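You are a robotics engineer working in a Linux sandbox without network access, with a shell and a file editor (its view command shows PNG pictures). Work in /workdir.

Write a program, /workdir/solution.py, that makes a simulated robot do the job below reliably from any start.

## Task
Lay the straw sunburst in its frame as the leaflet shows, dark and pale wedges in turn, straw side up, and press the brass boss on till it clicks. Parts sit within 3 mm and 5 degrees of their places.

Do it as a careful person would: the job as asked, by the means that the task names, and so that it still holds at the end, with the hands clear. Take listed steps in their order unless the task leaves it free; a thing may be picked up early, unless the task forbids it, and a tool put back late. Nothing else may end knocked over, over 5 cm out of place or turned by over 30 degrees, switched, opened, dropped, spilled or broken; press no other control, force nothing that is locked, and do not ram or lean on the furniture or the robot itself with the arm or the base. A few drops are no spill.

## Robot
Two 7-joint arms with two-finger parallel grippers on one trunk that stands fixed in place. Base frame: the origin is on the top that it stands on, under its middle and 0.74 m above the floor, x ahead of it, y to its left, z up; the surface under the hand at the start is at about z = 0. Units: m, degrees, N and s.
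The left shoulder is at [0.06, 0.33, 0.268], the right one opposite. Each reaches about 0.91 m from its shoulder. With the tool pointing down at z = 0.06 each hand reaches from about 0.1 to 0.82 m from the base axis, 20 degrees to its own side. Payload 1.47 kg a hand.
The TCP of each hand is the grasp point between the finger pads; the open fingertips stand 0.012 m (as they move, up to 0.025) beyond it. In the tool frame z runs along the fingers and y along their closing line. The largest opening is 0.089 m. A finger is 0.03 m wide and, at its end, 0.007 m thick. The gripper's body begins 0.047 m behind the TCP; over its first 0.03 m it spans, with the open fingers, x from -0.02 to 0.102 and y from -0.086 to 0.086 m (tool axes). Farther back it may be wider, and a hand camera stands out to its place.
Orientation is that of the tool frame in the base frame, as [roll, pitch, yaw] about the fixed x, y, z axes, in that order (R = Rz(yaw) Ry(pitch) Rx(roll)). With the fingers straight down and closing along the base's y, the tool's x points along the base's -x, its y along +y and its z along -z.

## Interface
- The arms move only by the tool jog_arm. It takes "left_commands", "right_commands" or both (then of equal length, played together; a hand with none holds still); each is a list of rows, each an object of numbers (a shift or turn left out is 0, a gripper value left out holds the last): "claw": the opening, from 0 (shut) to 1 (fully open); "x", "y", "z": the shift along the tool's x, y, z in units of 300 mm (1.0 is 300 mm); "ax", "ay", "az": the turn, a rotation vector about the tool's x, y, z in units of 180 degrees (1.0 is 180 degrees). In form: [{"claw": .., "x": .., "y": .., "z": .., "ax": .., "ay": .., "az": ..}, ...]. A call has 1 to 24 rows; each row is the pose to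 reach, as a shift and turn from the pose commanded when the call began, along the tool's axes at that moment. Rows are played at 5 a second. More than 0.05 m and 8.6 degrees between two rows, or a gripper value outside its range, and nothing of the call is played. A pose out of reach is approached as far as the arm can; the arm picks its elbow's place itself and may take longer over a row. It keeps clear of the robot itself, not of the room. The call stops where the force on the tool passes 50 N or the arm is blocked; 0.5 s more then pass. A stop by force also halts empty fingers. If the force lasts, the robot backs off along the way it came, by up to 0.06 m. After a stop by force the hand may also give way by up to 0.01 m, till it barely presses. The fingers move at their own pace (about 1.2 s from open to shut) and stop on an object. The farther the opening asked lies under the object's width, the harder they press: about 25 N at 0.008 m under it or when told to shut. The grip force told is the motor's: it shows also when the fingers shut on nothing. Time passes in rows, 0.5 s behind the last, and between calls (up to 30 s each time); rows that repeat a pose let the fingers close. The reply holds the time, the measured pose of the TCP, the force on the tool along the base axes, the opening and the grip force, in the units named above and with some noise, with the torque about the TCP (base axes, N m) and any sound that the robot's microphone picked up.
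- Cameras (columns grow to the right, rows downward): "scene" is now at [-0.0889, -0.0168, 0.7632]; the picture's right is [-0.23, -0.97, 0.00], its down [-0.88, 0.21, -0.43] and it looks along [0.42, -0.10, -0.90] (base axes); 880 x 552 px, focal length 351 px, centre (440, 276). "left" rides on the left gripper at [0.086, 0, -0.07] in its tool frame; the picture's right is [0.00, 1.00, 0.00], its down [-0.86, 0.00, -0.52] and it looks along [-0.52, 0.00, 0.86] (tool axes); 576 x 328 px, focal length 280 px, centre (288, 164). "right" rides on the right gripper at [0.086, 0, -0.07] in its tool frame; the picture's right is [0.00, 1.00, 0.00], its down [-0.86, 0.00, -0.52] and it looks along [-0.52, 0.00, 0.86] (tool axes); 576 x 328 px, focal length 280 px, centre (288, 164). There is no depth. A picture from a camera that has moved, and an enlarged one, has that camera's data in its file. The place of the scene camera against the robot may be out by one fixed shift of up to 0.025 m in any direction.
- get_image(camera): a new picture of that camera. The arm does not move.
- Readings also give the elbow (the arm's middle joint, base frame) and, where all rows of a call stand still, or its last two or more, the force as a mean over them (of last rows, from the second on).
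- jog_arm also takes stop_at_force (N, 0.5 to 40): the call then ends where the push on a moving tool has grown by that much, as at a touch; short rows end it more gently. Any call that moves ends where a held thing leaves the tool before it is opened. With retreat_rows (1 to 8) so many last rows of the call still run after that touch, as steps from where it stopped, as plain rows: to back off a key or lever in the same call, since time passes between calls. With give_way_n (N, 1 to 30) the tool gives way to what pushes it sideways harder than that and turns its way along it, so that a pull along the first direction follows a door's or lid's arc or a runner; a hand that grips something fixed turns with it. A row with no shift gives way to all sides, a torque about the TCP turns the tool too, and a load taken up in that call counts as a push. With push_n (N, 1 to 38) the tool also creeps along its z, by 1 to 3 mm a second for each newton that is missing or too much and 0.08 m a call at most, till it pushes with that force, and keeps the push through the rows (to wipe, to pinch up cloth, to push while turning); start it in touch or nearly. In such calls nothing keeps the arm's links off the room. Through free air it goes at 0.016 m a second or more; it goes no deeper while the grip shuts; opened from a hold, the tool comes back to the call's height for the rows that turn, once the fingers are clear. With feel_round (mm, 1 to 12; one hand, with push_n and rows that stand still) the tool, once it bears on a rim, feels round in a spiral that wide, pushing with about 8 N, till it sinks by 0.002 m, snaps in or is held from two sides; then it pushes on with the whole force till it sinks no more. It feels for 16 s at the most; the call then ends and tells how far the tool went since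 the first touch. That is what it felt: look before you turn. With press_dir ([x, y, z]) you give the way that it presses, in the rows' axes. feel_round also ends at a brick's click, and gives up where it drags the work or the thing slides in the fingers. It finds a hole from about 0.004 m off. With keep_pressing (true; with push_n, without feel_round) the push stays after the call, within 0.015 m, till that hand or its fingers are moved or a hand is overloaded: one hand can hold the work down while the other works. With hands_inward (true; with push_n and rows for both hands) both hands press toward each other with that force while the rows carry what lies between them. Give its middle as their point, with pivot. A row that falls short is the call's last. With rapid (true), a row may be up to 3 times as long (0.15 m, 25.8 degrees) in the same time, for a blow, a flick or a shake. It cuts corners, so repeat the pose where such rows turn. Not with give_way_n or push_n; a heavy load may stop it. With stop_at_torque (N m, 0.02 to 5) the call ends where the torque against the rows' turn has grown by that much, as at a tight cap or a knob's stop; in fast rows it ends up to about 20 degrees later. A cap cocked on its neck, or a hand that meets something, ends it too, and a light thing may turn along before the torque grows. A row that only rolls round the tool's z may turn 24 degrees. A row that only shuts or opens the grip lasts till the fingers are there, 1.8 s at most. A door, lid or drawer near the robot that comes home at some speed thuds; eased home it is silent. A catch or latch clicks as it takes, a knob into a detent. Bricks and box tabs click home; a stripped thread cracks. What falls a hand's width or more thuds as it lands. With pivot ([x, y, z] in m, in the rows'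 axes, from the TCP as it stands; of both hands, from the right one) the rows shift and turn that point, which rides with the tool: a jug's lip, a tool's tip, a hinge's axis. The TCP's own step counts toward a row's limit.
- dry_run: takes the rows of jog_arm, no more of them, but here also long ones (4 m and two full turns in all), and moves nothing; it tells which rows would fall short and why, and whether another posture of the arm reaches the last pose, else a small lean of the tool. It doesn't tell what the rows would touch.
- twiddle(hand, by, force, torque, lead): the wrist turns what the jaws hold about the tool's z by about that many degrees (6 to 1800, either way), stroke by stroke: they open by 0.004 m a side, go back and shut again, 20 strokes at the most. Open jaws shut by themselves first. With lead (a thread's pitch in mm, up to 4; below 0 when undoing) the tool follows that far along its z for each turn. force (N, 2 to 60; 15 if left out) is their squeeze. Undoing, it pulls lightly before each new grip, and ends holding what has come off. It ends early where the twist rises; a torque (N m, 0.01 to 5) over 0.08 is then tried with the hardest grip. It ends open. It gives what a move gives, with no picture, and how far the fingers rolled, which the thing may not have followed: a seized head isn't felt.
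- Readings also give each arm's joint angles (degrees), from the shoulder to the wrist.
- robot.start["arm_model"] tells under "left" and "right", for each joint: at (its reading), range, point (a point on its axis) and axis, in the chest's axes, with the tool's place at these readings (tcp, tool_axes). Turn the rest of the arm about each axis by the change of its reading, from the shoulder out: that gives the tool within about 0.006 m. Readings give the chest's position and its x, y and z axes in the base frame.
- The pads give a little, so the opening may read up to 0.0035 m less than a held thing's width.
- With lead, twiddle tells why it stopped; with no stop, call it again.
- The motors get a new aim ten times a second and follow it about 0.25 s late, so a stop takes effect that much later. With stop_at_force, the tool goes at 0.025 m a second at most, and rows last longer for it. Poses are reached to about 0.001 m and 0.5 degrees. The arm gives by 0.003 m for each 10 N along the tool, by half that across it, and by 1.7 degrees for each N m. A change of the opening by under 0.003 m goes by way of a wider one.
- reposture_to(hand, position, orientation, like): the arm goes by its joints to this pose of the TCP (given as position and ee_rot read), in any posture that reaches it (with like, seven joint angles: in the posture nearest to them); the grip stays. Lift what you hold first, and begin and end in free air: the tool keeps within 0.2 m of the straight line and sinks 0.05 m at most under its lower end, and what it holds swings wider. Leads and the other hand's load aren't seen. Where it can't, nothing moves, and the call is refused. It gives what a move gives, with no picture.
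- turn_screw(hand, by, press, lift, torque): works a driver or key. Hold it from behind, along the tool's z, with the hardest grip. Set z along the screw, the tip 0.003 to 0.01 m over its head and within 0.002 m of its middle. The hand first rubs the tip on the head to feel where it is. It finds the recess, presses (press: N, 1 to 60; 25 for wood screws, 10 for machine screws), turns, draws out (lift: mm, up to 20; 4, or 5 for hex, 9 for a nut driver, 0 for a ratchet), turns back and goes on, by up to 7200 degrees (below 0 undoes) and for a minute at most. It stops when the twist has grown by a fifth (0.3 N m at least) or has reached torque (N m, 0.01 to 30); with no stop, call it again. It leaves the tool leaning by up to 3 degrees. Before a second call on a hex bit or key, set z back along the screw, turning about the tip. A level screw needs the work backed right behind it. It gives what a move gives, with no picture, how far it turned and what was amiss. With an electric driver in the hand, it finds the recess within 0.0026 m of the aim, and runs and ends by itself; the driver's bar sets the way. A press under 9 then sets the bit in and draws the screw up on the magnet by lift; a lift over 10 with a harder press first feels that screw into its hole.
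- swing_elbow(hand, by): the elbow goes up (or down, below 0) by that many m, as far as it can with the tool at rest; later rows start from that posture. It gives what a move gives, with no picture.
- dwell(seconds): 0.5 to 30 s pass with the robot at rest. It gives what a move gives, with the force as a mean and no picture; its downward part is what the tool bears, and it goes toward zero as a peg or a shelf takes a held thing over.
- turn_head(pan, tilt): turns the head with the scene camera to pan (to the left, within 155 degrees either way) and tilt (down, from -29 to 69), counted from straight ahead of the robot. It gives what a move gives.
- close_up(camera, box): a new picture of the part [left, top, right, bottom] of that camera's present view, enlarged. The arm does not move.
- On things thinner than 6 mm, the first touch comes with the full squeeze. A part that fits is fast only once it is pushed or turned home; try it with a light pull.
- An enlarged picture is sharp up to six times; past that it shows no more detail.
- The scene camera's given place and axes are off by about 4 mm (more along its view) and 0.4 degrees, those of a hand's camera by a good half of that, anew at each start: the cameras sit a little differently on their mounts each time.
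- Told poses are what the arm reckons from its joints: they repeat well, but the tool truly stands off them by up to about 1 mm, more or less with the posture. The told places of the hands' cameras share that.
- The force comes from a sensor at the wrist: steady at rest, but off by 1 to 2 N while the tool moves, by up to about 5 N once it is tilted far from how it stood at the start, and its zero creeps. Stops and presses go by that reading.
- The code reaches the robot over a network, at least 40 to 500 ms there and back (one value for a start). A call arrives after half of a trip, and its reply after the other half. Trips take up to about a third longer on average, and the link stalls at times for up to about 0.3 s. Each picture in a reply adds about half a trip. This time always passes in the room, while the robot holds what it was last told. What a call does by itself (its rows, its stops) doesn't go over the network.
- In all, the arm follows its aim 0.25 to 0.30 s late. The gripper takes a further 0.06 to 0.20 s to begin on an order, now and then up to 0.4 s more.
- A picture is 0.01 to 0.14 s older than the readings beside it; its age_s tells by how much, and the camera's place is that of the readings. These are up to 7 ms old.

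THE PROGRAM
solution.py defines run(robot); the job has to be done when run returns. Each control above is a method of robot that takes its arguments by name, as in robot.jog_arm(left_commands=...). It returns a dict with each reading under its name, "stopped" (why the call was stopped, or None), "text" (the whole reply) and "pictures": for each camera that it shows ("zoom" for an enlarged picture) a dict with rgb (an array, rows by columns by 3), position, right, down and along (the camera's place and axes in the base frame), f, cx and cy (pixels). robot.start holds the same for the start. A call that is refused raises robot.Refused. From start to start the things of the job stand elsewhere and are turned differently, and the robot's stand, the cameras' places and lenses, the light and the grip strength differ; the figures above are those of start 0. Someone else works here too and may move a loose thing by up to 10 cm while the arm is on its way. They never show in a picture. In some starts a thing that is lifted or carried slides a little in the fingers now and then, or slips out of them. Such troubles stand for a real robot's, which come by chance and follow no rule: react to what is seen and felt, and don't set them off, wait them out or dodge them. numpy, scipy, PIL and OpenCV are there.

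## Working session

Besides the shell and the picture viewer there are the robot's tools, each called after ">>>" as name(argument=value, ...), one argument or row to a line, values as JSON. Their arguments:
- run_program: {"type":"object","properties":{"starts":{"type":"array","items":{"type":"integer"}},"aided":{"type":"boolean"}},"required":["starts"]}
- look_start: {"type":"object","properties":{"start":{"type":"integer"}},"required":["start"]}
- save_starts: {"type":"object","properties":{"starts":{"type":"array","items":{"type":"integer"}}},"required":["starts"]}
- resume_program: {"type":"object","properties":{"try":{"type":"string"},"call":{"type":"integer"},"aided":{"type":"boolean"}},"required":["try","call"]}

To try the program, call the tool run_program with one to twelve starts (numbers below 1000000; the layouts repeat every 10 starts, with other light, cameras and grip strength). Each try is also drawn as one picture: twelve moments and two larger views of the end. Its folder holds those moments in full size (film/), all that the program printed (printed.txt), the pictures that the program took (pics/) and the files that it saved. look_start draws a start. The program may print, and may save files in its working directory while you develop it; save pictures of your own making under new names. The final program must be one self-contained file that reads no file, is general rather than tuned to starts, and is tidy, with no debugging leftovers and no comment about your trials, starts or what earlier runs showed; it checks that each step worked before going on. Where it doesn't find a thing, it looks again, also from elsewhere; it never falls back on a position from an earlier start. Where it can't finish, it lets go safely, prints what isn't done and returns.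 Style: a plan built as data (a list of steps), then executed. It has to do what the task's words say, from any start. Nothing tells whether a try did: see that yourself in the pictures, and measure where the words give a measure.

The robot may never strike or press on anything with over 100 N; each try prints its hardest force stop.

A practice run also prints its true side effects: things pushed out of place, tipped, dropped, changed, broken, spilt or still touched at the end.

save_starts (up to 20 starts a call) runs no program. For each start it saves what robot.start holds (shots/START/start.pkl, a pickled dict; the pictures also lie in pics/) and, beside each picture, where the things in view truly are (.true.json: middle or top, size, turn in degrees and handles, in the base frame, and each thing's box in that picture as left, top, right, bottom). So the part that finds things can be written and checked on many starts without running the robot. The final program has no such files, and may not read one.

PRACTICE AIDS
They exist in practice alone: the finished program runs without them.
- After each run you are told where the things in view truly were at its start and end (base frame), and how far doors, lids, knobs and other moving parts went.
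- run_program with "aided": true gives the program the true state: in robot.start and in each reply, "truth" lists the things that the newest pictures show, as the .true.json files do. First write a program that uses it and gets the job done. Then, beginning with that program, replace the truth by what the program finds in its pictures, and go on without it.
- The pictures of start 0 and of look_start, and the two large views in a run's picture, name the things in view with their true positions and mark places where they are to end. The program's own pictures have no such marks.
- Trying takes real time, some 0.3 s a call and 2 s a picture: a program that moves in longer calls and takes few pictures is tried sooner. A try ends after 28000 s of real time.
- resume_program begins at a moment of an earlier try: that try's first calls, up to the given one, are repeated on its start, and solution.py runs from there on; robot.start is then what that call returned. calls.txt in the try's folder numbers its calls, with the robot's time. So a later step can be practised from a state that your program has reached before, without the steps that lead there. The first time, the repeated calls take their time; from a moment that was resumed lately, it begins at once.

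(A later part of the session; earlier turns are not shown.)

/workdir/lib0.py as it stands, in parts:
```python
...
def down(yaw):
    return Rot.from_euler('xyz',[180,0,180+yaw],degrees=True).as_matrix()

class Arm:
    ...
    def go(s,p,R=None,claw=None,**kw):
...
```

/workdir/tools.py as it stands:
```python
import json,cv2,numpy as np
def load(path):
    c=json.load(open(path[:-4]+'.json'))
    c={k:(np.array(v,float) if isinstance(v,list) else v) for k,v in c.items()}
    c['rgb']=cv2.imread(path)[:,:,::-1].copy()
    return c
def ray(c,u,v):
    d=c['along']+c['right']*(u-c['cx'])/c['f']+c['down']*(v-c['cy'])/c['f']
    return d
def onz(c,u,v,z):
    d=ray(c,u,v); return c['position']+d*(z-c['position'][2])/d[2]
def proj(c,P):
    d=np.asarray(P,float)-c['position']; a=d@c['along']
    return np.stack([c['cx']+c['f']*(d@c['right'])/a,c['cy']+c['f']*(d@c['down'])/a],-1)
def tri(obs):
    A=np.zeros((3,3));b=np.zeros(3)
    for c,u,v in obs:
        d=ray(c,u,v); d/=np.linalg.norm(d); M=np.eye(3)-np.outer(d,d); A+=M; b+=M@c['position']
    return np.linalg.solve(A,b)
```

View /workdir/tmp/a.png

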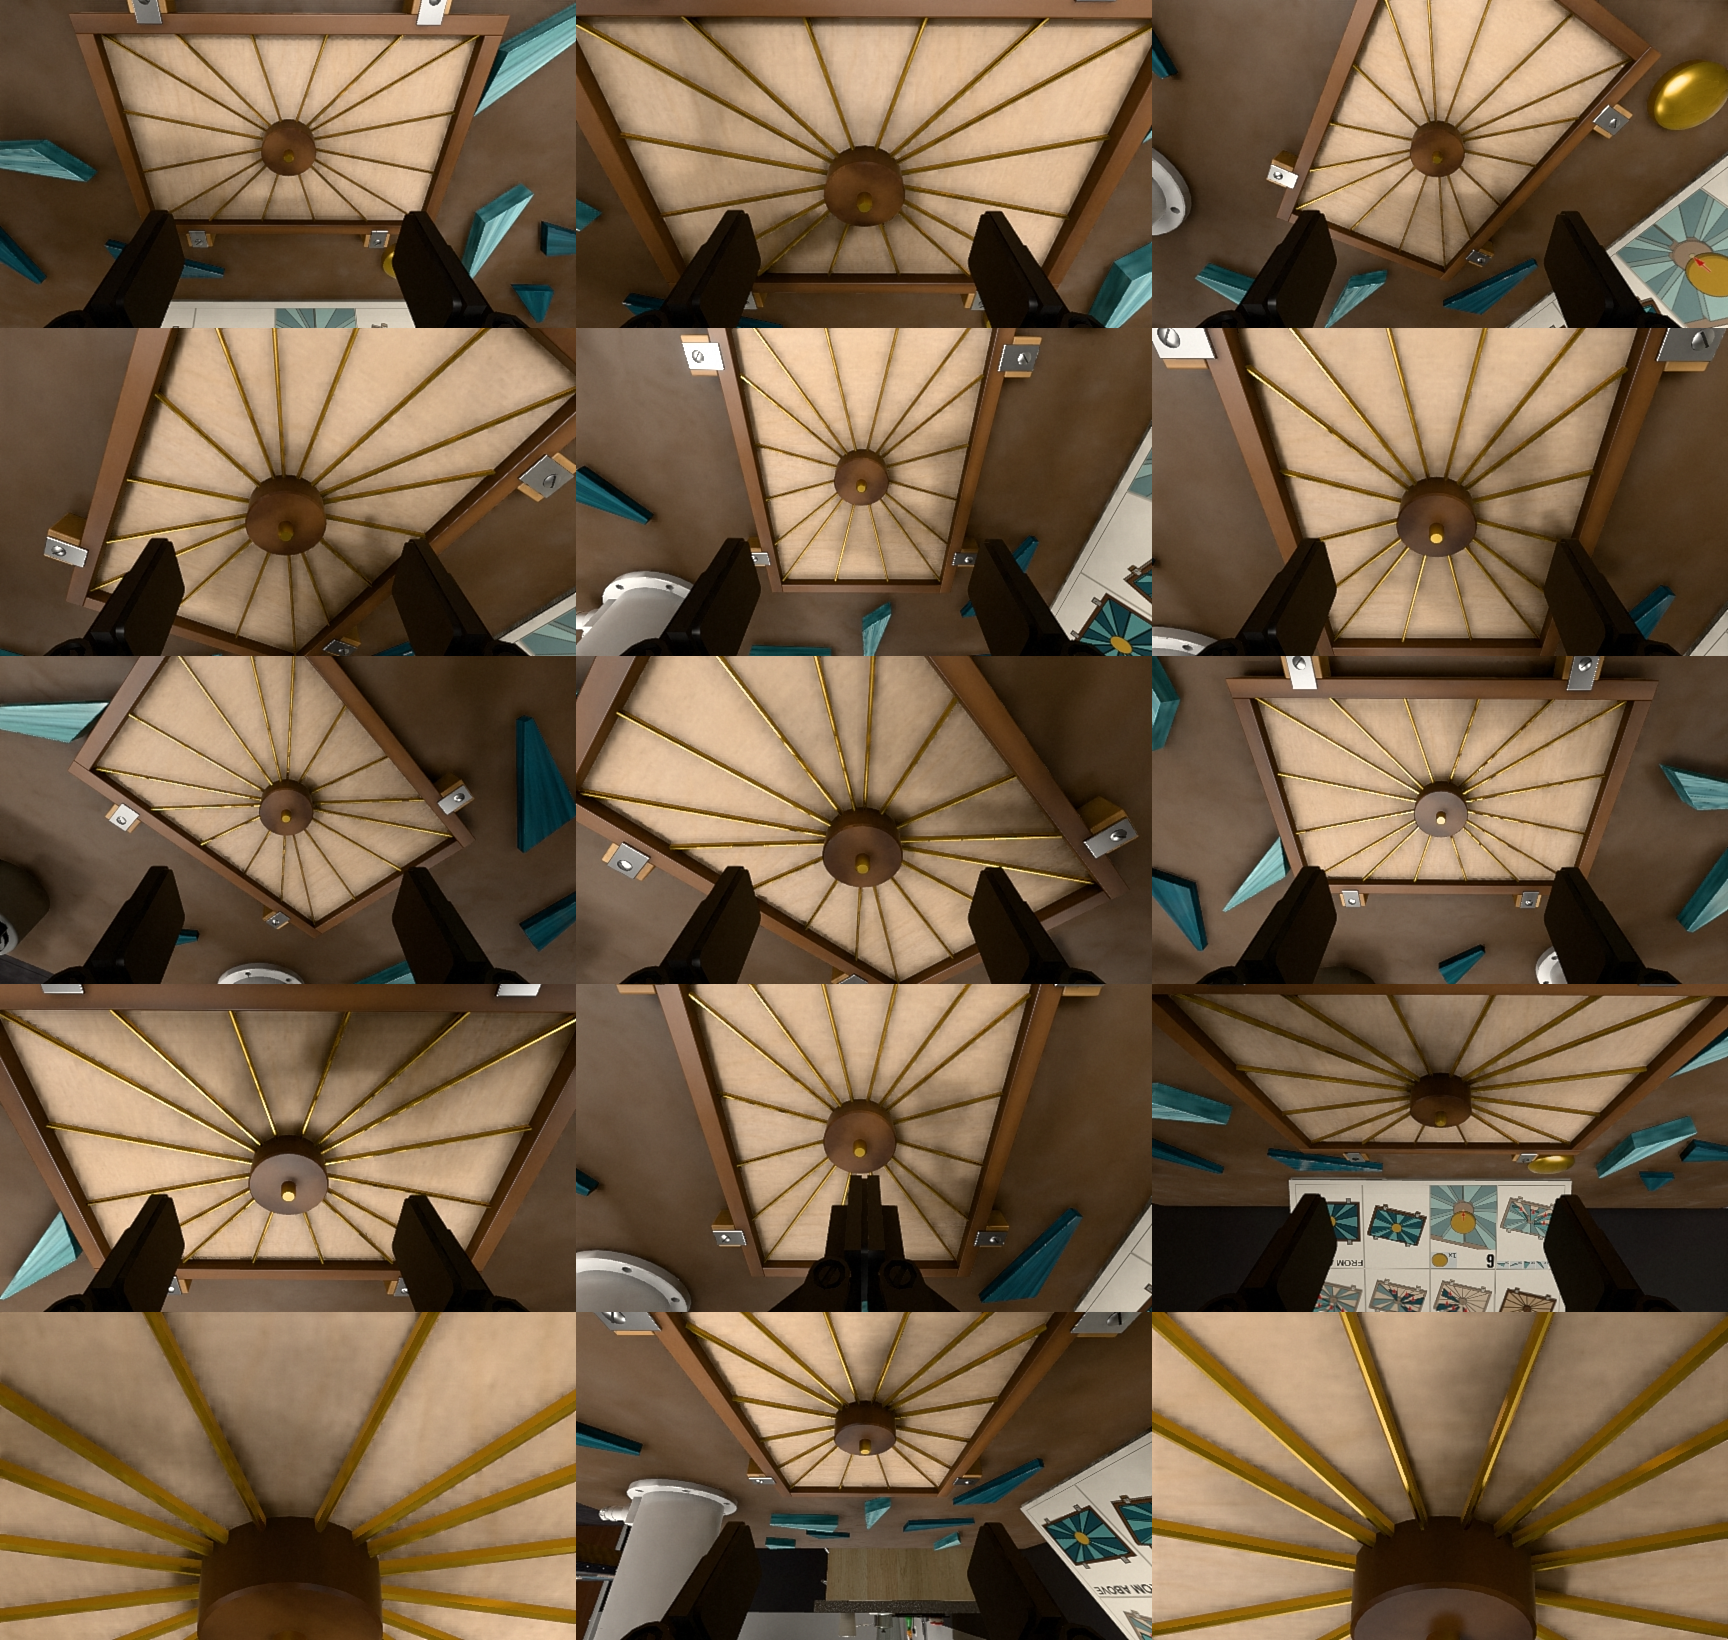

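```bash
cd /workdir; cat > ba_frame.py <<'EOF'
from tools import *
import glob
from scipy.optimize import least_squares
from scipy.spatial.transform import Rotation as Rot
from scipy.ndimage import map_coordinates, gaussian_filter
np.set_printoptions(precision=5,suppress=True,linewidth=150)
files=sorted(glob.glob('runs/004_start0/pics/*.png'))[3:]
cams=[load(f) for f in files]
for c in cams:
    g=c['rgb'].astype(float)
    c['g']=gaussian_filter(g[:,:,2],0.6)
    c['fing']=cv2.dilate((gaussian_filter(g.max(2),1)<32).astype(np.uint8),np.ones((9,9),np.uint8))
names='x y yaw a b t1 t2 t3 t4 w h1 h r dx dy dz rx ry rz fs zf'.split()
p0=np.array([0.302,-0.140,0,0.084,0.130,np.arctan(.0265/.084),np.arctan(.08/.084),np.arctan(.13/.084),np.pi/2-np.arctan(.028/.13),0.001,0.003,0.004,0.021,0,0,0,0,0,0,0,0.009])
def cam(c,p):
    M=np.stack([c['right'],c['down'],c['along']],1)
    M2=M@Rot.from_rotvec(p[16:19]).as_matrix()
    d=dict(c); d['position']=c['position']+M@p[13:16]; d['right'],d['down'],d['along']=M2.T; d['f']=c['f']*(1+p[19]); return d
def model(p):
    x,y,yaw,a,b=p[:5]; w,h1,h,r=p[9:13]; zf=p[20]
    ang=np.concatenate([p[5:9],np.pi-p[5:9][::-1]]); ang=np.concatenate([ang,ang+np.pi])
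    S=[];T=[];N=[]  # S: (n,3 candidates,3), tangent, normal to floor side
    for t in ang:
        d=np.array([np.cos(t),np.sin(t),0]); n=np.array([-d[1],d[0],0]); L=min(a/abs(d[0]),b/abs(d[1]))
        for f in np.linspace(0.15,0.8,12):
            q=d*(0.03+f*(L-0.03))
            for s in (1,-1):
                S.append([q+s*w*n+[0,0,zf],q+s*w*n+[0,0,zf+h1],q+[0,0,zf+h]]);T.append(d);N.append(s*n)
    for i in range(16):
        t0=ang[i];t1=ang[(i+1)%16]; t1=t0+(t1-t0)%(2*np.pi)
        for f in np.linspace(.3,.7,6):
            t=t0+f*(t1-t0); d=np.array([np.cos(t),np.sin(t),0])
            if a/abs(d[0])<b/abs(d[1]): L=a/abs(d[0]); n=np.array([-np.sign(d[0]),0,0])
            else: L=b/abs(d[1]); n=np.array([0,-np.sign(d[1]),0])
            q=d*L
            S.append([q+[0,0,zf],q+[0,0,zf+0.009],q+[0,0,zf]]);T.append(np.cross(n,[0,0,1]));N.append(n)
        t=(t0+t1)/2; d=np.array([np.cos(t),np.sin(t),0]); q=d*r
        S.append([q+[0,0,zf],q+[0,0,zf+0.019],q+[0,0,zf]]);T.append(np.cross(d,[0,0,1]));N.append(d)
    Rz=Rot.from_rotvec([0,0,yaw]).as_matrix()
    return np.array(S)@Rz.T+[x,y,0],np.array(T)@Rz.T,np.array(N)@Rz.T
def pts(c,m):
    S,T,N=m
    uv=proj(c,S); t=proj(c,S[:,0]+T*1e-3)-uv[:,0]; t/=np.linalg.norm(t,axis=1)[:,None]
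    n=np.stack([-t[:,1],t[:,0]],1); n*=np.sign(((proj(c,S[:,0]+N*1e-3)-uv[:,0])*n).sum(1))[:,None]
    k=np.argmax((uv*n[:,None]).sum(2),1)
    return uv[np.arange(len(k)),k],n
p=p0.copy()
for it,rng in enumerate((6,5,4,3,2,2,2)):
    m=model(p); obs=[]
    for c in cams:
        sc=c['f']/280
        uv,n=pts(cam(c,p),m)
        s=np.arange(-rng*sc,rng*sc+.01,.25)
        q=uv[:,None]+n[:,None]*s[None,:,None]-0.5
        H,W=c['g'].shape
        ok=(q.min((1,2))>2)&(q[:,:,0].max(1)<W-3)&(q[:,:,1].max(1)<H-3)
        prof=map_coordinates(c['g'],[q[:,:,1],q[:,:,0]],order=3,mode='nearest')
        fi=map_coordinates(c['fing'],[uv[:,1],uv[:,0]],order=0,mode='nearest')
        gr=np.gradient(prof,axis=1); k=gr.argmax(1)
        ok&=(k>0)&(k<len(s)-1)&(gr.max(1)>2.5)&(fi==0)
        obs.append((ok,uv+n*s[k][:,None],n))
    free=[0,1,2,13,14,15,16,17,18] if it<1 else [i for i in range(20) if i not in (19,)]
    def res(v):
        q=p.copy(); q[free]=v; m=model(q); out=[]
        for c,(ok,tg,n) in zip(cams,obs):
            uv,_=pts(cam(c,q),m); out.append(((uv-tg)*n).sum(1)[ok]*280/c['f'])
        return np.concatenate(out)
    r=least_squares(res,p[free],loss='soft_l1',f_scale=0.4,x_scale=1e-3,max_nfev=12); p[free]=r.x
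    print(it,len(r.fun),np.median(abs(r.fun)))
print(dict(zip(names,np.round(p,5).tolist()))); print(np.degrees(p[5:9]), p[3]*np.tan(p[5:8]), p[4]/np.tan(p[8]))
np.save('tmp/ba.npy',p)
m=model(p)
for f,c,(ok,tg,n) in zip(files,cams,obs):
    def r2(v):
        q=p.copy(); q[:3]+=v; return ((pts(cam(c,q),model(q))[0]-tg)*n).sum(1)[ok]
    r=least_squares(r2,np.zeros(3),loss='soft_l1',f_scale=.4,x_scale=1e-3)
    print(f[-13:],ok.sum(),r.x*[1e3,1e3,57.3],np.median(abs(r.fun)))
EOF
time python3 ba_frame.py
```

```text
0 5870 0.799346993610711
1 5959 0.29540197773015486
2 5893 0.25975653327556336
3 5919 0.2546024915787929
4 5899 0.2536559736727629
5 5894 0.2510558202426863
6 5894 0.25131801743837523
{'x': 0.3006, 'y': -0.14029, 'yaw': -0.00148, 'a': 0.08519, 'b': 0.1304, 't1': 0.29717, 't2': 0.74236, 't3': 0.99136, 't4': 1.3555, 'w': 0.00107, 'h1': 0.00064, 'h': 0.00334, 'r': 0.02154, 'dx': -7e-05, 'dy': 0.00116, 'dz': -0.00021, 'rx': 0.00177, 'ry': -0.00135, 'rz': -0.00309, 'fs': 0.0, 'zf': 0.009}
[17.02647 42.53396 56.80082 77.66468] [0.02609 0.07816 0.1302 ] 0.028516990834099278
002_right.png 474 [ 0.12874 -0.01477  0.10198] 0.12377758448200409
004_right.png 414 [0.11761 0.1379  0.04743] 0.26598300183912715
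007_right.png 455 [ 0.07573 -0.20626  0.00588] 0.15986773629875511
009_right.png 391 [-0.13843 -0.10528  0.02397] 0.27451078815652097
011_right.png 461 [ 0.03876  0.12539 -0.03659] 0.17916703522915337
014_right.png 396 [-0.11279  0.07495 -0.01685] 0.2578087887968995
016_right.png 472 [ 0.09542  0.14949 -0.02882] 0.20948945587983692
019_right.png 426 [-0.15331 -0.05067  0.0068 ] 0.29790049213905956
021_right.png 476 [ 0.34574 -0.19113 -0.0357 ] 0.2836554030771452
024_right.png 418 [-0.01313 -0.22803  0.0136 ] 0.30623576469174596
026_right.png 363 [-0.09815  0.12177 -0.05536] 0.26618851303310276
062_right.png 468 [-0.0688   0.27218  0.07081] 0.21521808966627456
/063_zoom.png 121 [0.08889 0.33861 0.09708] 0.8009074262406022
068_right.png 414 [-0.18235 -0.03897 -0.08394] 0.19099256574309886
/069_zoom.png 145 [-0.12874  0.02609 -0.15983] 0.48979499038081303
real	0m10.176s
user	0m13.630s
sys	0m0.170s
```

```bash
cd /workdir; cat lib0.py > solution.py; cat >> solution.py <<'EOF'

def run(robot):
    R=Arm(robot,'right'); L=Arm(robot,'left')
    L.go([0.30,0.60,0.33],down(0))
    for (cx,cy),yaws in (((0.391,0.274),(0,-60,-120)),((0.418,0.166),(-120,-60,0)),((0.41,0.067),(0,-60,-120)),((0.45,-0.005),(-90,0)),((0.428,-0.459),(0,-90,-180)),((0.11,-0.625),(-180,-120,-60))):
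        for yaw in yaws:
            a=np.radians(yaw); off=0.02
            o=R.go([cx+off*np.cos(a),cy+off*np.sin(a),0.07],down(yaw))
            print(yaw,o['right_position'],o['right_ee_rot'],o['right_joint angles'],o["right joints allow a turn about the tool's z of"])
            robot.get_image(camera='right')
        if cx==0.45:
            Rm=down(0)@Rot.from_euler('y',-30,degrees=True).as_matrix()
            o=R.go([0.40,-0.005,0.08],Rm)
            robot.close_up(camera='right',box=[192,60,384,170])
        R.go(R.p+[0,0,0.05])
EOF
```

```text
(no output)
```

>>> run_program(
  starts=[0],
  aided=true,
)

```text
start 0: the program ran to its end; ended at 73 s after 43 calls; force stops 0; side effects: none; picture: runs/005_start0/film.png
truly, at the start (base frame, m): thin dark wedge middle [0.468, 0.401, 0.005], turned -178.0 degrees; thick pale wedge middle [0.199, -0.431, 0.009], turned -15.0 degrees; thin dark wedge middle [0.428, -0.459, 0.005], turned -161.0 degrees; thick pale wedge middle [0.41, 0.067, 0.009], turned 180.0 degrees; thick pale wedge middle [0.208, 0.318, 0.009], turned 62.0 degrees; thin dark wedge middle [0.527, 0.174, 0.005], turned -153.0 degrees; thick pale wedge middle [0.487, -0.601, 0.009], turned 75.0 degrees; thin dark wedge middle [0.459, -0.278, 0.005], turned -101.0 degrees; thick pale wedge middle [0.391, 0.274, 0.009], turned 178.0 degrees; thin dark wedge middle [0.159, 0.15, 0.005], turned -6.0 degrees; thick pale wedge middle [0.314, -0.381, 0.009], turned 86.0 degrees; thin dark wedge middle [0.418, 0.166, 0.005], turned -96.0 degrees; thick pale wedge middle [0.11, -0.625, 0.009], turned 175.0 degrees; thin dark wedge middle [0.061, -0.167, 0.005], turned 140.0 degrees; thick pale wedge middle [0.219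, 0.042, 0.009], turned -50.0 degrees; brass boss middle [0.45, -0.005, 0.009], turned -142.0 degrees
truly, at the end (base frame, m): thin dark wedge middle [0.468, 0.401, 0.005], turned -178.0 degrees; thick pale wedge middle [0.199, -0.431, 0.009], turned -15.0 degrees; thin dark wedge middle [0.428, -0.459, 0.005], turned -161.0 degrees; thick pale wedge middle [0.41, 0.067, 0.009], turned 180.0 degrees; thin dark wedge middle [0.227, -0.551, 0.005], turned 175.0 degrees; thick pale wedge middle [0.208, 0.318, 0.009], turned 62.0 degrees; thin dark wedge middle [0.527, 0.174, 0.005], turned -153.0 degrees; thick pale wedge middle [0.487, -0.601, 0.009], turned 75.0 degrees; thin dark wedge middle [0.459, -0.278, 0.005], turned -101.0 degrees; thick pale wedge middle [0.391, 0.274, 0.009], turned 178.0 degrees; thin dark wedge middle [0.159, 0.15, 0.005], turned -6.0 degrees; thick pale wedge middle [0.314, -0.381, 0.009], turned 86.0 degrees; thin dark wedge middle [0.418, 0.166, 0.005], turned -96.0 degrees; thick pale wedge middle [0.11, -0.625, 0.009], turned 175.0 degrees; thin dark wedge middle [0.061, -0.167, 0.005], turned 140.0 degrees; thick pale wedge middle [0.219, 0.042, 0.009], turned -50.0 degrees
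0 [0.411, 0.2736, 0.0703] [180.0, 0.0, 180.0] [51.5, 59.2, 16.7, 54.5, -15.4, 68.1, -114.0] [310.0, -70.0]
-60 [0.4012, 0.2562, 0.0703] [-179.9, 0.0, 120.0] [56.4, 52.1, 5.5, 65.6, -4.8, 62.6, -57.9] [250.0, -130.0]
-120 [0.3805, 0.2565, 0.0707] [-180.0, -0.1, 60.1] [64.1, 49.3, -4.3, 70.4, 3.8, 60.3, -0.6] [190.0, -190.0]
-120 [0.4079, 0.148, 0.0703] [-179.9, -0.1, 60.1] [59.6, 33.7, -6.7, 97.4, 5.0, 49.0, -9.3] [210.0, -200.0]
-60 [0.4284, 0.1487, 0.0705] [179.8, 0.0, 119.8] [47.9, 35.9, 5.5, 93.8, -4.4, 50.4, -64.7] [270.0, -140.0]
0 [0.4379, 0.1657, 0.0706] [-179.8, 0.1, 179.9] [40.5, 40.7, 15.9, 86.9, -13.0, 54.3, -119.6] [330.0, -70.0]
0 [0.4303, 0.0665, 0.0703] [-179.8, 0.1, 179.9] [30.9, 26.6, 17.5, 110.3, -11.3, 44.8, -125.1] [340.0, -80.0]
-60 [0.4195, 0.0492, 0.07] [-179.9, -0.1, 120.1] [40.2, 22.4, 6.7, 115.6, -3.6, 42.2, -71.1] [290.0, -140.0]
-120 [0.3999, 0.0496, 0.0697] [-179.7, -0.2, 59.8] [49.5, 20.2, -1.5, 118.9, 1.3, 40.8, -12.6] [220.0, -200.0]
-90 [0.4498, -0.0254, 0.0701] [-179.8, 0.1, 89.9] [40.7, 18.1, -2.8, 122.1, 1.3, 40.1, -52.8] [270.0, -130.0]
0 [0.4701, -0.0052, 0.0703] [-179.8, 0.0, -179.9] [28.0, 22.8, 11.0, 115.4, -6.5, 42.5, -137.2] [350.0, -70.0]
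0 [0.4481, -0.4593, 0.0702] [-180.0, -0.3, -179.9] [85.2, -20.1, -104.8, 139.3, -31.4, 40.0, -175.4] [360.0, -20.0]
-90 [0.428, -0.4797, 0.0701] [-180.0, 0.0, 89.8] [85.6, -8.8, -108.8, 143.1, -14.7, 34.9, -101.1] [280.0, -110.0]
-180 [0.4076, -0.4592, 0.0703] [179.9, 0.0, 0.0] [90.5, 4.9, -109.9, 148.7, 8.4, 33.3, -26.6] [240.0, -150.0]
-180 [0.0898, -0.625, 0.0703] [180.0, -0.1, 0.1] [68.2, 17.8, -149.3, 162.8, 16.4, 33.7, -96.2] [310.0, -90.0]
-120 [0.1002, -0.6421, 0.0704] [-179.9, -0.1, 60.1] [73.0, 13.0, -153.8, 159.4, 10.5, 33.0, -150.3] [360.0, -30.0]
-60 [0.1153, -0.6419, 0.0702] [-179.0, -0.2, 95.8] [95.9, 11.4, -175.1, 159.1, -0.1, 32.6, -175.1] [360.0, 0.0]
```

```bash
cd /workdir; ls runs/005_start0/pics/*.png | xargs -n1 basename | tr '\n' ' '; python3 -c "
import cv2,numpy as np,glob
f=sorted(glob.glob('runs/005_start0/pics/*.png'))[3:]
a=[cv2.imread(x) for x in f]
while len(a)%3: a.append(a[0]*0)
cv2.imwrite('tmp/a.png',np.vstack([np.hstack(a[i:i+3]) for i in range(0,len(a),3)]))
"
```

```text
000_left.png 000_right.png 000_scene.png 004_right.png 006_right.png 009_right.png 012_right.png 015_right.png 017_right.png 021_right.png 024_right.png 026_right.png 030_right.png 033_right.png 035_zoom.png 039_right.png 041_right.png 044_right.png 048_right.png 050_right.png 053_right.png 
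```

View /workdir/tmp/a.png

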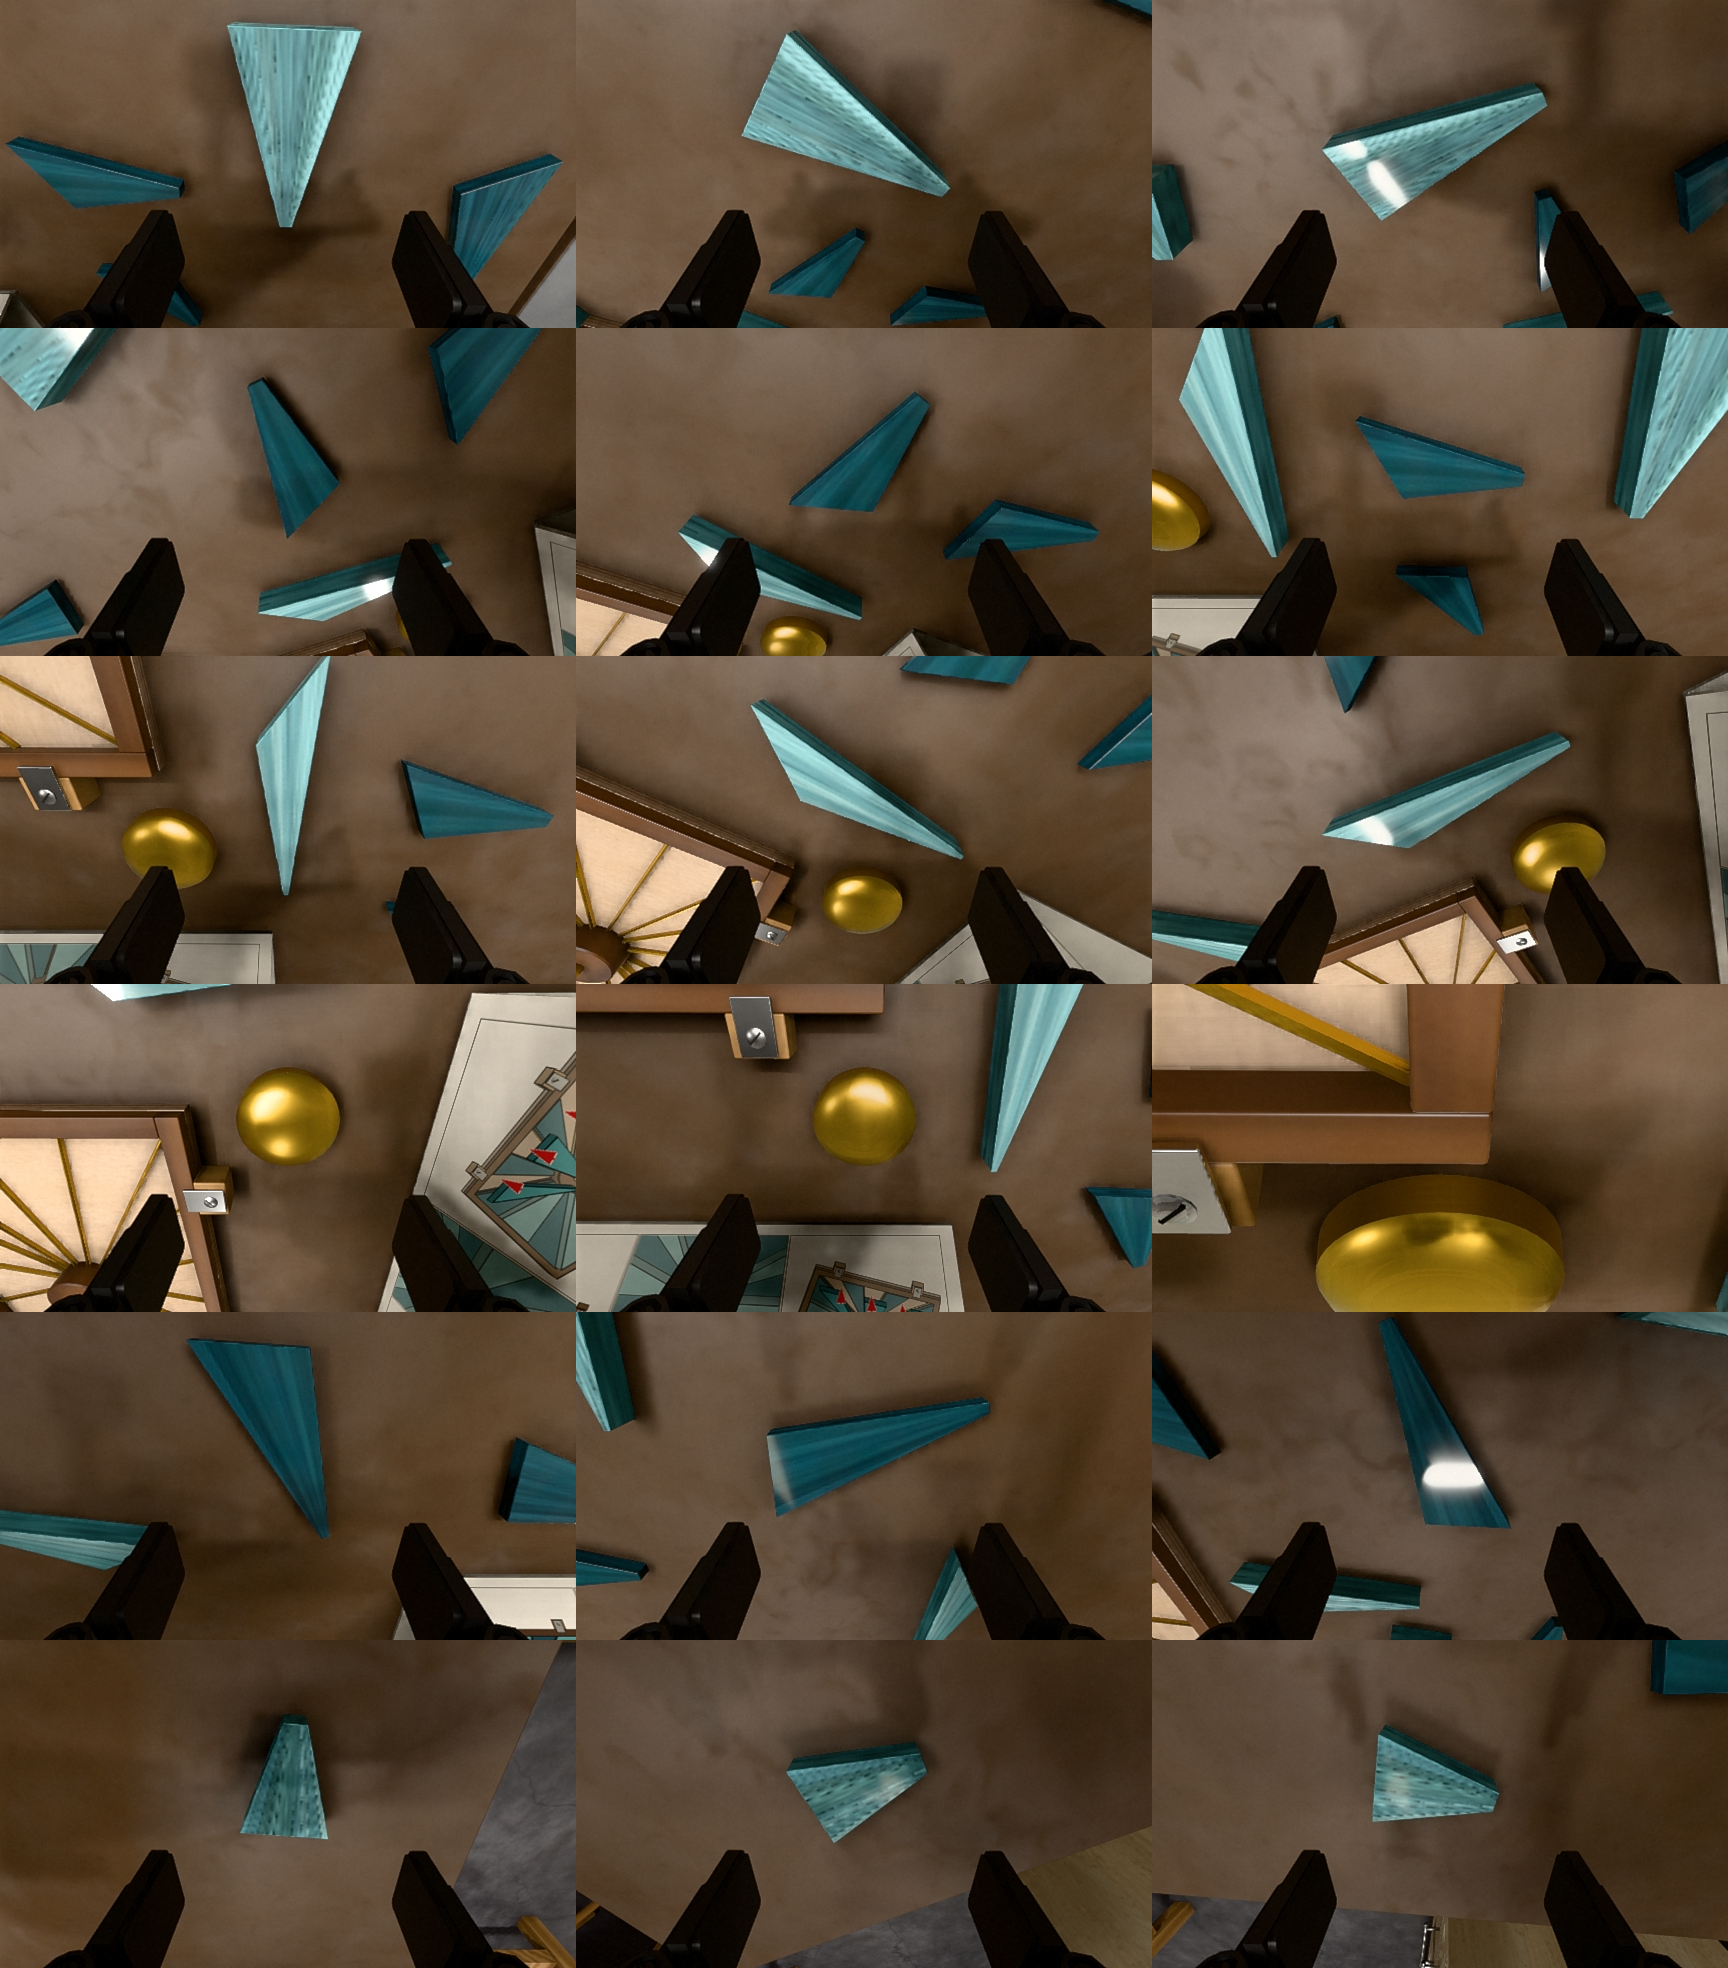

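```bash
cd /workdir; cat > ba_wedge.py <<'EOF'
from tools import *
import glob
from scipy.optimize import least_squares
from scipy.spatial.transform import Rotation as Rot
from scipy.spatial import ConvexHull
from scipy.ndimage import map_coordinates, gaussian_filter
np.set_printoptions(precision=2,suppress=True,linewidth=150)
pb=np.load('tmp/ba.npy')
def cam(c,p=pb):
    M=np.stack([c['right'],c['down'],c['along']],1)
    M2=M@Rot.from_rotvec(p[16:19]).as_matrix()
    d=dict(c); d['position']=c['position']+M@p[13:16]; d['right'],d['down'],d['along']=M2.T; return d
A,B=.085,.13
ends=[(A,-.026),(A,.026),(A,.078),(A,.13),(A/3,.13),(-A/3,.13)]
def cell(e0,e1,g0=.0015,g1=.0015,gr=.0005,rt=.0225):
    e0=np.array(e0);e1=np.array(e1); d0=e0/np.linalg.norm(e0); d1=e1/np.linalg.norm(e1)
    b=d0+d1; b/=np.linalg.norm(b); t=(e1-e0)/np.linalg.norm(e1-e0); nr=np.array([t[1],-t[0]])
    L=[(np.array([d0[1],-d0[0]]),-g0),(nr,nr@e0-gr),(np.array([-d1[1],d1[0]]),-g1),(-b,-rt)]
    V=np.array([np.linalg.solve([L[i-1][0],L[i][0]],[L[i-1][1],L[i][1]]) for i in range(4)])
    Rm=np.array([b,[-b[1],b[0]]]); return V@Rm.T
for i in range(5):
    V=cell(ends[i],ends[i+1]); print(i,np.ptp(V,axis=0)*1e3, (V*1e3).round(1).tolist())
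P='runs/005_start0/pics/'
jobs=[('Pside',4,['004','006','009'],(.391,.274),178,.018),('Dlong',1,['012','015','017'],(.418,.166),-96,.01),('Pcorner',2,['021','024','026'],(.41,.067),180,.018),('Dshort',3,['039','041','044'],(.428,-.459),-161,.01),('Pcentre',0,['048','050','053'],(.11,-.625),175,.018)]
for name,i,fs,ctr,yaw,h in jobs:
    cams=[cam(load(P+f+'_right.png')) for f in fs]
    best=None
    for mir in (1,-1):
        V=cell(ends[i],ends[i+1])*[1,mir]
        if mir<0: V=V[::-1]
        V=V-(V.max(0)+V.min(0))/2
        a=np.radians(yaw); R2=np.array([[np.cos(a),-np.sin(a)],[np.sin(a),np.cos(a)]])
        p=(V@R2.T+ctr).ravel()
        def verts(p):
            W=p.reshape(4,2); return np.vstack([np.c_[W,np.zeros(4)],np.c_[W,np.full(4,h)]])
        for rng in (10,6,4,3,2,2):
            obs=[]
            for c in cams:
                uv=proj(c,verts(p)); hv=ConvexHull(uv).vertices
                for j,k in zip(hv,np.roll(hv,-1)):
                    L=np.linalg.norm(uv[k]-uv[j])
                    if L<6: continue
                    f=np.linspace(2.5/L,1-2.5/L,max(2,int(L/2))); t=(uv[k]-uv[j])/L; n=np.array([t[1],-t[0]])
                    q0=uv[j]+f[:,None]*(uv[k]-uv[j]); s=np.arange(-rng,rng+.01,.2)
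                    q=q0[:,None]+n*s[None,:,None]-.5
                    if 'g' not in c:
                        g=c['rgb'].astype(float); c['g']=gaussian_filter((g[...,1]+g[...,2])/2-g[...,0],.6)
                    prof=map_coordinates(c['g'],[q[...,1],q[...,0]],order=3,mode='nearest'); gr=-np.gradient(prof,axis=1); m=gr.argmax(1)
                    ok=(m>0)&(m<len(s)-1)&(gr.max(1)>1)
                    obs.append((c,j,k,(q0+n*s[m][:,None])[ok]))
            def res(p):
                out=[];W=verts(p)
                for c,j,k,tg in obs:
                    uv=proj(c,W[[j,k]]); t=uv[1]-uv[0]; t/=np.linalg.norm(t); out.append((tg-uv[0])@[t[1],-t[0]])
                return np.concatenate(out)
            r=least_squares(res,p,loss='soft_l1',f_scale=.4,x_scale=1e-3,max_nfev=15); p=r.x
        if best is None or len(r.fun)>best[0]: best=(len(r.fun),np.median(abs(r.fun)),mir,p,V)
    n,med,mir,p,V=best
    W=p.reshape(4,2); d0=W[1]-W[0]; d1=W[2]-W[3]; b=d0/np.linalg.norm(d0)+d1/np.linalg.norm(d1); b/=np.linalg.norm(b)
    Wl=W@np.array([b,[-b[1],b[0]]]).T; mid=(Wl.max(0)+Wl.min(0))/2
    print(name,n,round(med,2),'mirror',mir,'yaw',np.degrees(np.arctan2(b[1],b[0])).round(2),'size',np.ptp(Wl,axis=0)*1e3,'mid',mid@np.array([b,[-b[1],b[0]]])*1e3)
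    print('   ',((Wl-mid)*1e3).round(2).tolist()); print('   ',(V*1e3).round(2).tolist())
EOF
time python3 ba_wedge.py
```

```text
0 [62.   48.56] [[22.5, -5.3], [84.5, -24.3], [84.5, 24.3], [22.5, 5.3]]
1 [88.34 41.74] [[22.5, -3.6], [87.0, -18.2], [110.8, 23.6], [22.5, 3.6]]
2 [128.62  30.36] [[22.5, -1.3], [115.3, -12.9], [151.1, 17.4], [22.5, 1.3]]
3 [128.97  48.99] [[22.5, -2.6], [151.5, -26.4], [130.9, 22.6], [22.5, 2.6]]
4 [107.    53.38] [[22.5, -3.4], [129.5, -26.7], [129.5, 26.7], [22.5, 3.4]]
Pside 829 0.2 mirror 1 yaw 178.03 size [106.98  53.53] mid [391.06 273.41]
    [[-53.49, -3.43], [53.46, -26.76], [53.49, 26.76], [-53.32, 3.46]]
    [[-53.5, -3.37], [53.5, -26.69], [53.5, 26.69], [-53.5, 3.37]]
Dlong 572 0.2 mirror -1 yaw -95.61 size [87.25 40.92] mid [418.59 166.03]
    [[-43.6, -0.76], [43.63, -20.46], [19.99, 20.46], [-43.63, 6.09]]
    [[-44.17, -0.85], [44.17, -20.87], [20.29, 20.87], [-44.17, 6.27]]
Pcorner 798 0.21 mirror -1 yaw 179.97 size [132.46  30.52] mid [412.48  67.15]
    [[-60.08, 0.61], [66.23, -15.26], [30.32, 15.26], [-66.23, 3.13]]
    [[-64.31, 0.93], [64.31, -15.18], [28.54, 15.18], [-64.31, 3.55]]
Dshort 811 0.2 mirror -1 yaw -160.72 size [127.79  48.52] mid [ 428.66 -458.89]
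    [[-63.89, -4.39], [43.73, -24.26], [63.89, 24.26], [-63.67, 0.71]]
    [[-64.48, -4.51], [43.95, -24.5], [64.48, 24.5], [-64.48, 0.73]]
Pcentre 550 0.4 mirror 1 yaw 175.4 size [61.7  48.45] mid [ 110.93 -625.55]
    [[-30.85, -5.42], [30.85, -24.22], [30.74, 24.22], [-30.69, 5.5]]
    [[-31.0, -5.31], [31.0, -24.28], [31.0, 24.28], [-31.0, 5.31]]
real	0m4.842s
user	0m4.864s
sys	0m0.099s
```

```bash
cd /workdir; cat > kin0.py <<'EOF'
import numpy as np
from scipy.spatial.transform import Rotation as Rot
class Kin:
    def __init__(s,start,name):
        m=start['arm_model'][name]; C=np.array(start['chest axes'],float).T; c=np.array(start['chest position'],float)
        s.at=np.array(m['at']); s.lim=np.array(m['range'])
        s.pt=np.array(m['point'])@C.T+c; s.ax=np.array(m['axis'])@C.T; s.ax/=np.linalg.norm(s.ax,axis=1)[:,None]
        s.tcp=C@m['tcp']+c; s.R=Rot.from_matrix(C@np.array(m['tool_axes']).T).as_matrix()
    def fk(s,q):
        R=np.eye(3);t=np.zeros(3);P=[];A=[]
        Rs=Rot.from_rotvec(s.ax*np.radians(q-s.at)[:,None]).as_matrix()
        for i in range(7):
            P.append(R@s.pt[i]+t);A.append(R@s.ax[i])
            t=t+R@(s.pt[i]-Rs[i]@s.pt[i]); R=R@Rs[i]
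        return R@s.tcp+t,R@s.R,np.array(P),np.array(A)
    def ik(s,p,R,q0,w=np.ones(7),n=60):
        q=np.array(q0,float)
        for k in range(n):
            t,Rt,P,A=s.fk(q)
            e=np.r_[p-t,0.3*Rot.from_matrix(R@Rt.T).as_rotvec()]
            if np.linalg.norm(e)<1e-4: return q
            J=np.vstack([np.cross(A,t-P).T,0.3*A.T])*w
            d=np.degrees(w*(J.T@np.linalg.solve(J@J.T+1e-5*np.eye(6),e)))
            q=np.clip(q+d*min(1,20/abs(d).max()),s.lim[:,0],s.lim[:,1])
        return None
EOF
python3 -c "
from kin0 import *
from lib0 import down
import pickle
np.set_printoptions(precision=3,suppress=True,linewidth=150)
st=pickle.load(open('shots/0/start.pkl','rb'))
for n in ('left','right'):
    k=Kin(st,n); t,R,P,A=k.fk(np.zeros(7)); print(n,t,R,P,A,sep='\n')
k=Kin(st,'right')
print(k.fk(np.array([68.2, 17.8, -149.3, 162.8, 16.4, 33.7, -96.2]))[0])
for d in (.5,.4,.3,.25,.22,.2,.18,.16,.14):
    q=k.ik(np.array([.06+d,-.33,.03]),down(180),[0,0,0,150,0,40,0])
    q2=k.ik(np.array([.06+d,-.33,.03]),down(0),[0,0,0,150,174,-40,0])
    print(d,q,q2)
"

```

```text
left
[-0.041  0.33   1.15 ]
[[-1. -0. -0.]
 [ 0. -1. -0.]
 [-0. -0.  1.]]
[[ 0.06   0.33   0.268]
 [ 0.06   0.33   0.268]
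 [ 0.06   0.33   0.561]
 [ 0.113  0.33   0.561]
 [ 0.035  0.33   0.904]
 [ 0.035  0.33   0.904]
 [-0.041  0.33   1.   ]]
[[ 0.  0. -1.]
 [ 0.  1.  0.]
 [ 0.  0. -1.]
 [-0.  1.  0.]
 [ 0. -0. -1.]
 [-0.  1.  0.]
 [ 0.  0. -1.]]
right
[-0.041 -0.33   1.15 ]
[[-1. -0. -0.]
 [ 0. -1. -0.]
 [-0. -0.  1.]]
[[ 0.06  -0.33   0.268]
 [ 0.06  -0.33   0.268]
 [ 0.06  -0.33   0.561]
 [ 0.113 -0.33   0.561]
 [ 0.035 -0.33   0.904]
 [ 0.035 -0.33   0.904]
 [-0.041 -0.33   1.001]]
[[ 0.  0.  1.]
 [-0.  1.  0.]
 [ 0.  0.  1.]
 [ 0.  1.  0.]
 [-0. -0.  1.]
 [ 0.  1.  0.]
 [-0. -0.  1.]]
[ 0.09  -0.625  0.07 ]
0.5 [  0.024  23.742   0.008 121.768  -0.005  34.492   0.037] [ -2.931  49.103   5.292  77.981 175.    -53.143   3.538]
0.4 [  0.024   9.67    0.014 143.681  -0.008  26.651   0.047] [ -4.404  31.53    6.118 108.939 175.    -39.786   4.655]
0.3 [  0.022  -5.706   0.029 163.592   0.001  22.115   0.054] [ -7.053  17.129   8.615 132.678 175.    -30.472   5.487]
0.25 [  0.031 -15.453   0.034 173.218   0.015  22.237   0.055] None
0.22 [  0.042 -22.966   0.037 179.021   0.026  23.947   0.057] None
0.2 None None
0.18 None None
0.16 None None
0.14 None None
```

```bash
cd /workdir; python3 -c "
from kin0 import *
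from lib0 import down
import pickle
np.set_printoptions(precision=2,suppress=True,linewidth=170)
st=pickle.load(open('shots/0/start.pkl','rb'))
k=Kin(st,'right')
rng=np.random.default_rng(0)
for d in (.14,.18,.30):
    S=[]
    for i in range(400):
        q0=rng.uniform([-90,-60,-90,100,-175,-60,-175],[90,60,90,180,175,80,175])
        q=k.ik(np.array([.06+d,-.33,.03]),down(180),q0,n=40)
        if q is None or abs(q[2])>95: continue
        P=k.fk(q)[2]; w=P[4]-[.06+d,-.33,0]
        S.append((np.degrees(np.arctan2(w[1],w[0]))%360,q,P[3]-[.06,-.33,0]))
    S.sort(key=lambda s:s[0]); print(d,len(S)); last={}
    for b,q,e in S:
        key=(int(b/20),q[5]>0,e[2]>.35,q[1]>0)
        if key in last or b>190 or e[2]<.35: continue
        last[key]=1; print('  ',round(b),q.round(),e)
"

```

```text
0.14 67
   8 [  18.   -7.  -15.  165.  175.  -22. -172.] [ 0.02 -0.01  0.57]
   20 [  42.   -9.  -35.  166.  166.  -23. -160.] [ 0.02 -0.03  0.56]
   45 [  68.  -16.  -53.  168.  149.  -25. -135.] [ 0.02 -0.06  0.56]
   62 [  79.  -23.  -59.  170.  136.  -29. -118.] [ 0.03 -0.1   0.55]
   80 [  89.  -37.  -66.  174.  121.  -39. -100.] [ 0.05 -0.16  0.52]
0.18 56
   19 [  87.   -6.  -81.  158.  166.  -24. -161.] [ 0.05 -0.02  0.56]
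   21 [  88.   -7.  -81.  158.  164.  -24. -159.] [ 0.05 -0.03  0.56]
   43 [  91.  -14.  -79.  160.  147.  -26. -137.] [ 0.05 -0.06  0.55]
   71 [  96.  -30.  -77.  165.  124.  -36. -109.] [ 0.07 -0.13  0.53]
   136 [-44. -75.  80. 181.  80.  75. -44.] [-0.17  0.23  0.35]
0.3 224
   5 [  -7.   17.    9.  133.  175.  -30. -175.] [ 0.14 -0.01  0.53]
   32 [ -37.   22.   46.  135.  151.  -33. -148.] [ 0.14 -0.06  0.53]
   42 [ -46.   26.   58.  136.  141.  -36. -137.] [ 0.14 -0.08  0.52]
   65 [ -60.   44.   78.  140.  117.  -50. -115.] [ 0.15 -0.16  0.47]
   74 [ 115.  -64.  -94.  143.  103.  -67. -106.] [ 0.16 -0.22  0.39]
   127 [102.  71. -91. 156.  81.  73. -53.] [-0.    0.28  0.37]
   127 [-78. -69.  89. 156.  80.  71. -53.] [-0.    0.28  0.37]
   140 [-75. -30.  86. 159.  56.  37. -40.] [0.01 0.15 0.52]
   140 [105.  30. -94. 159.  56.  37. -39.] [0.01 0.15 0.52]
   160 [-61. -12.  68. 162.  28.  25. -20.] [0.02 0.06 0.56]
   180 [  1.  -6.  -1. 164.  -0.  22.   0.] [ 0.02 -0.    0.56]
```

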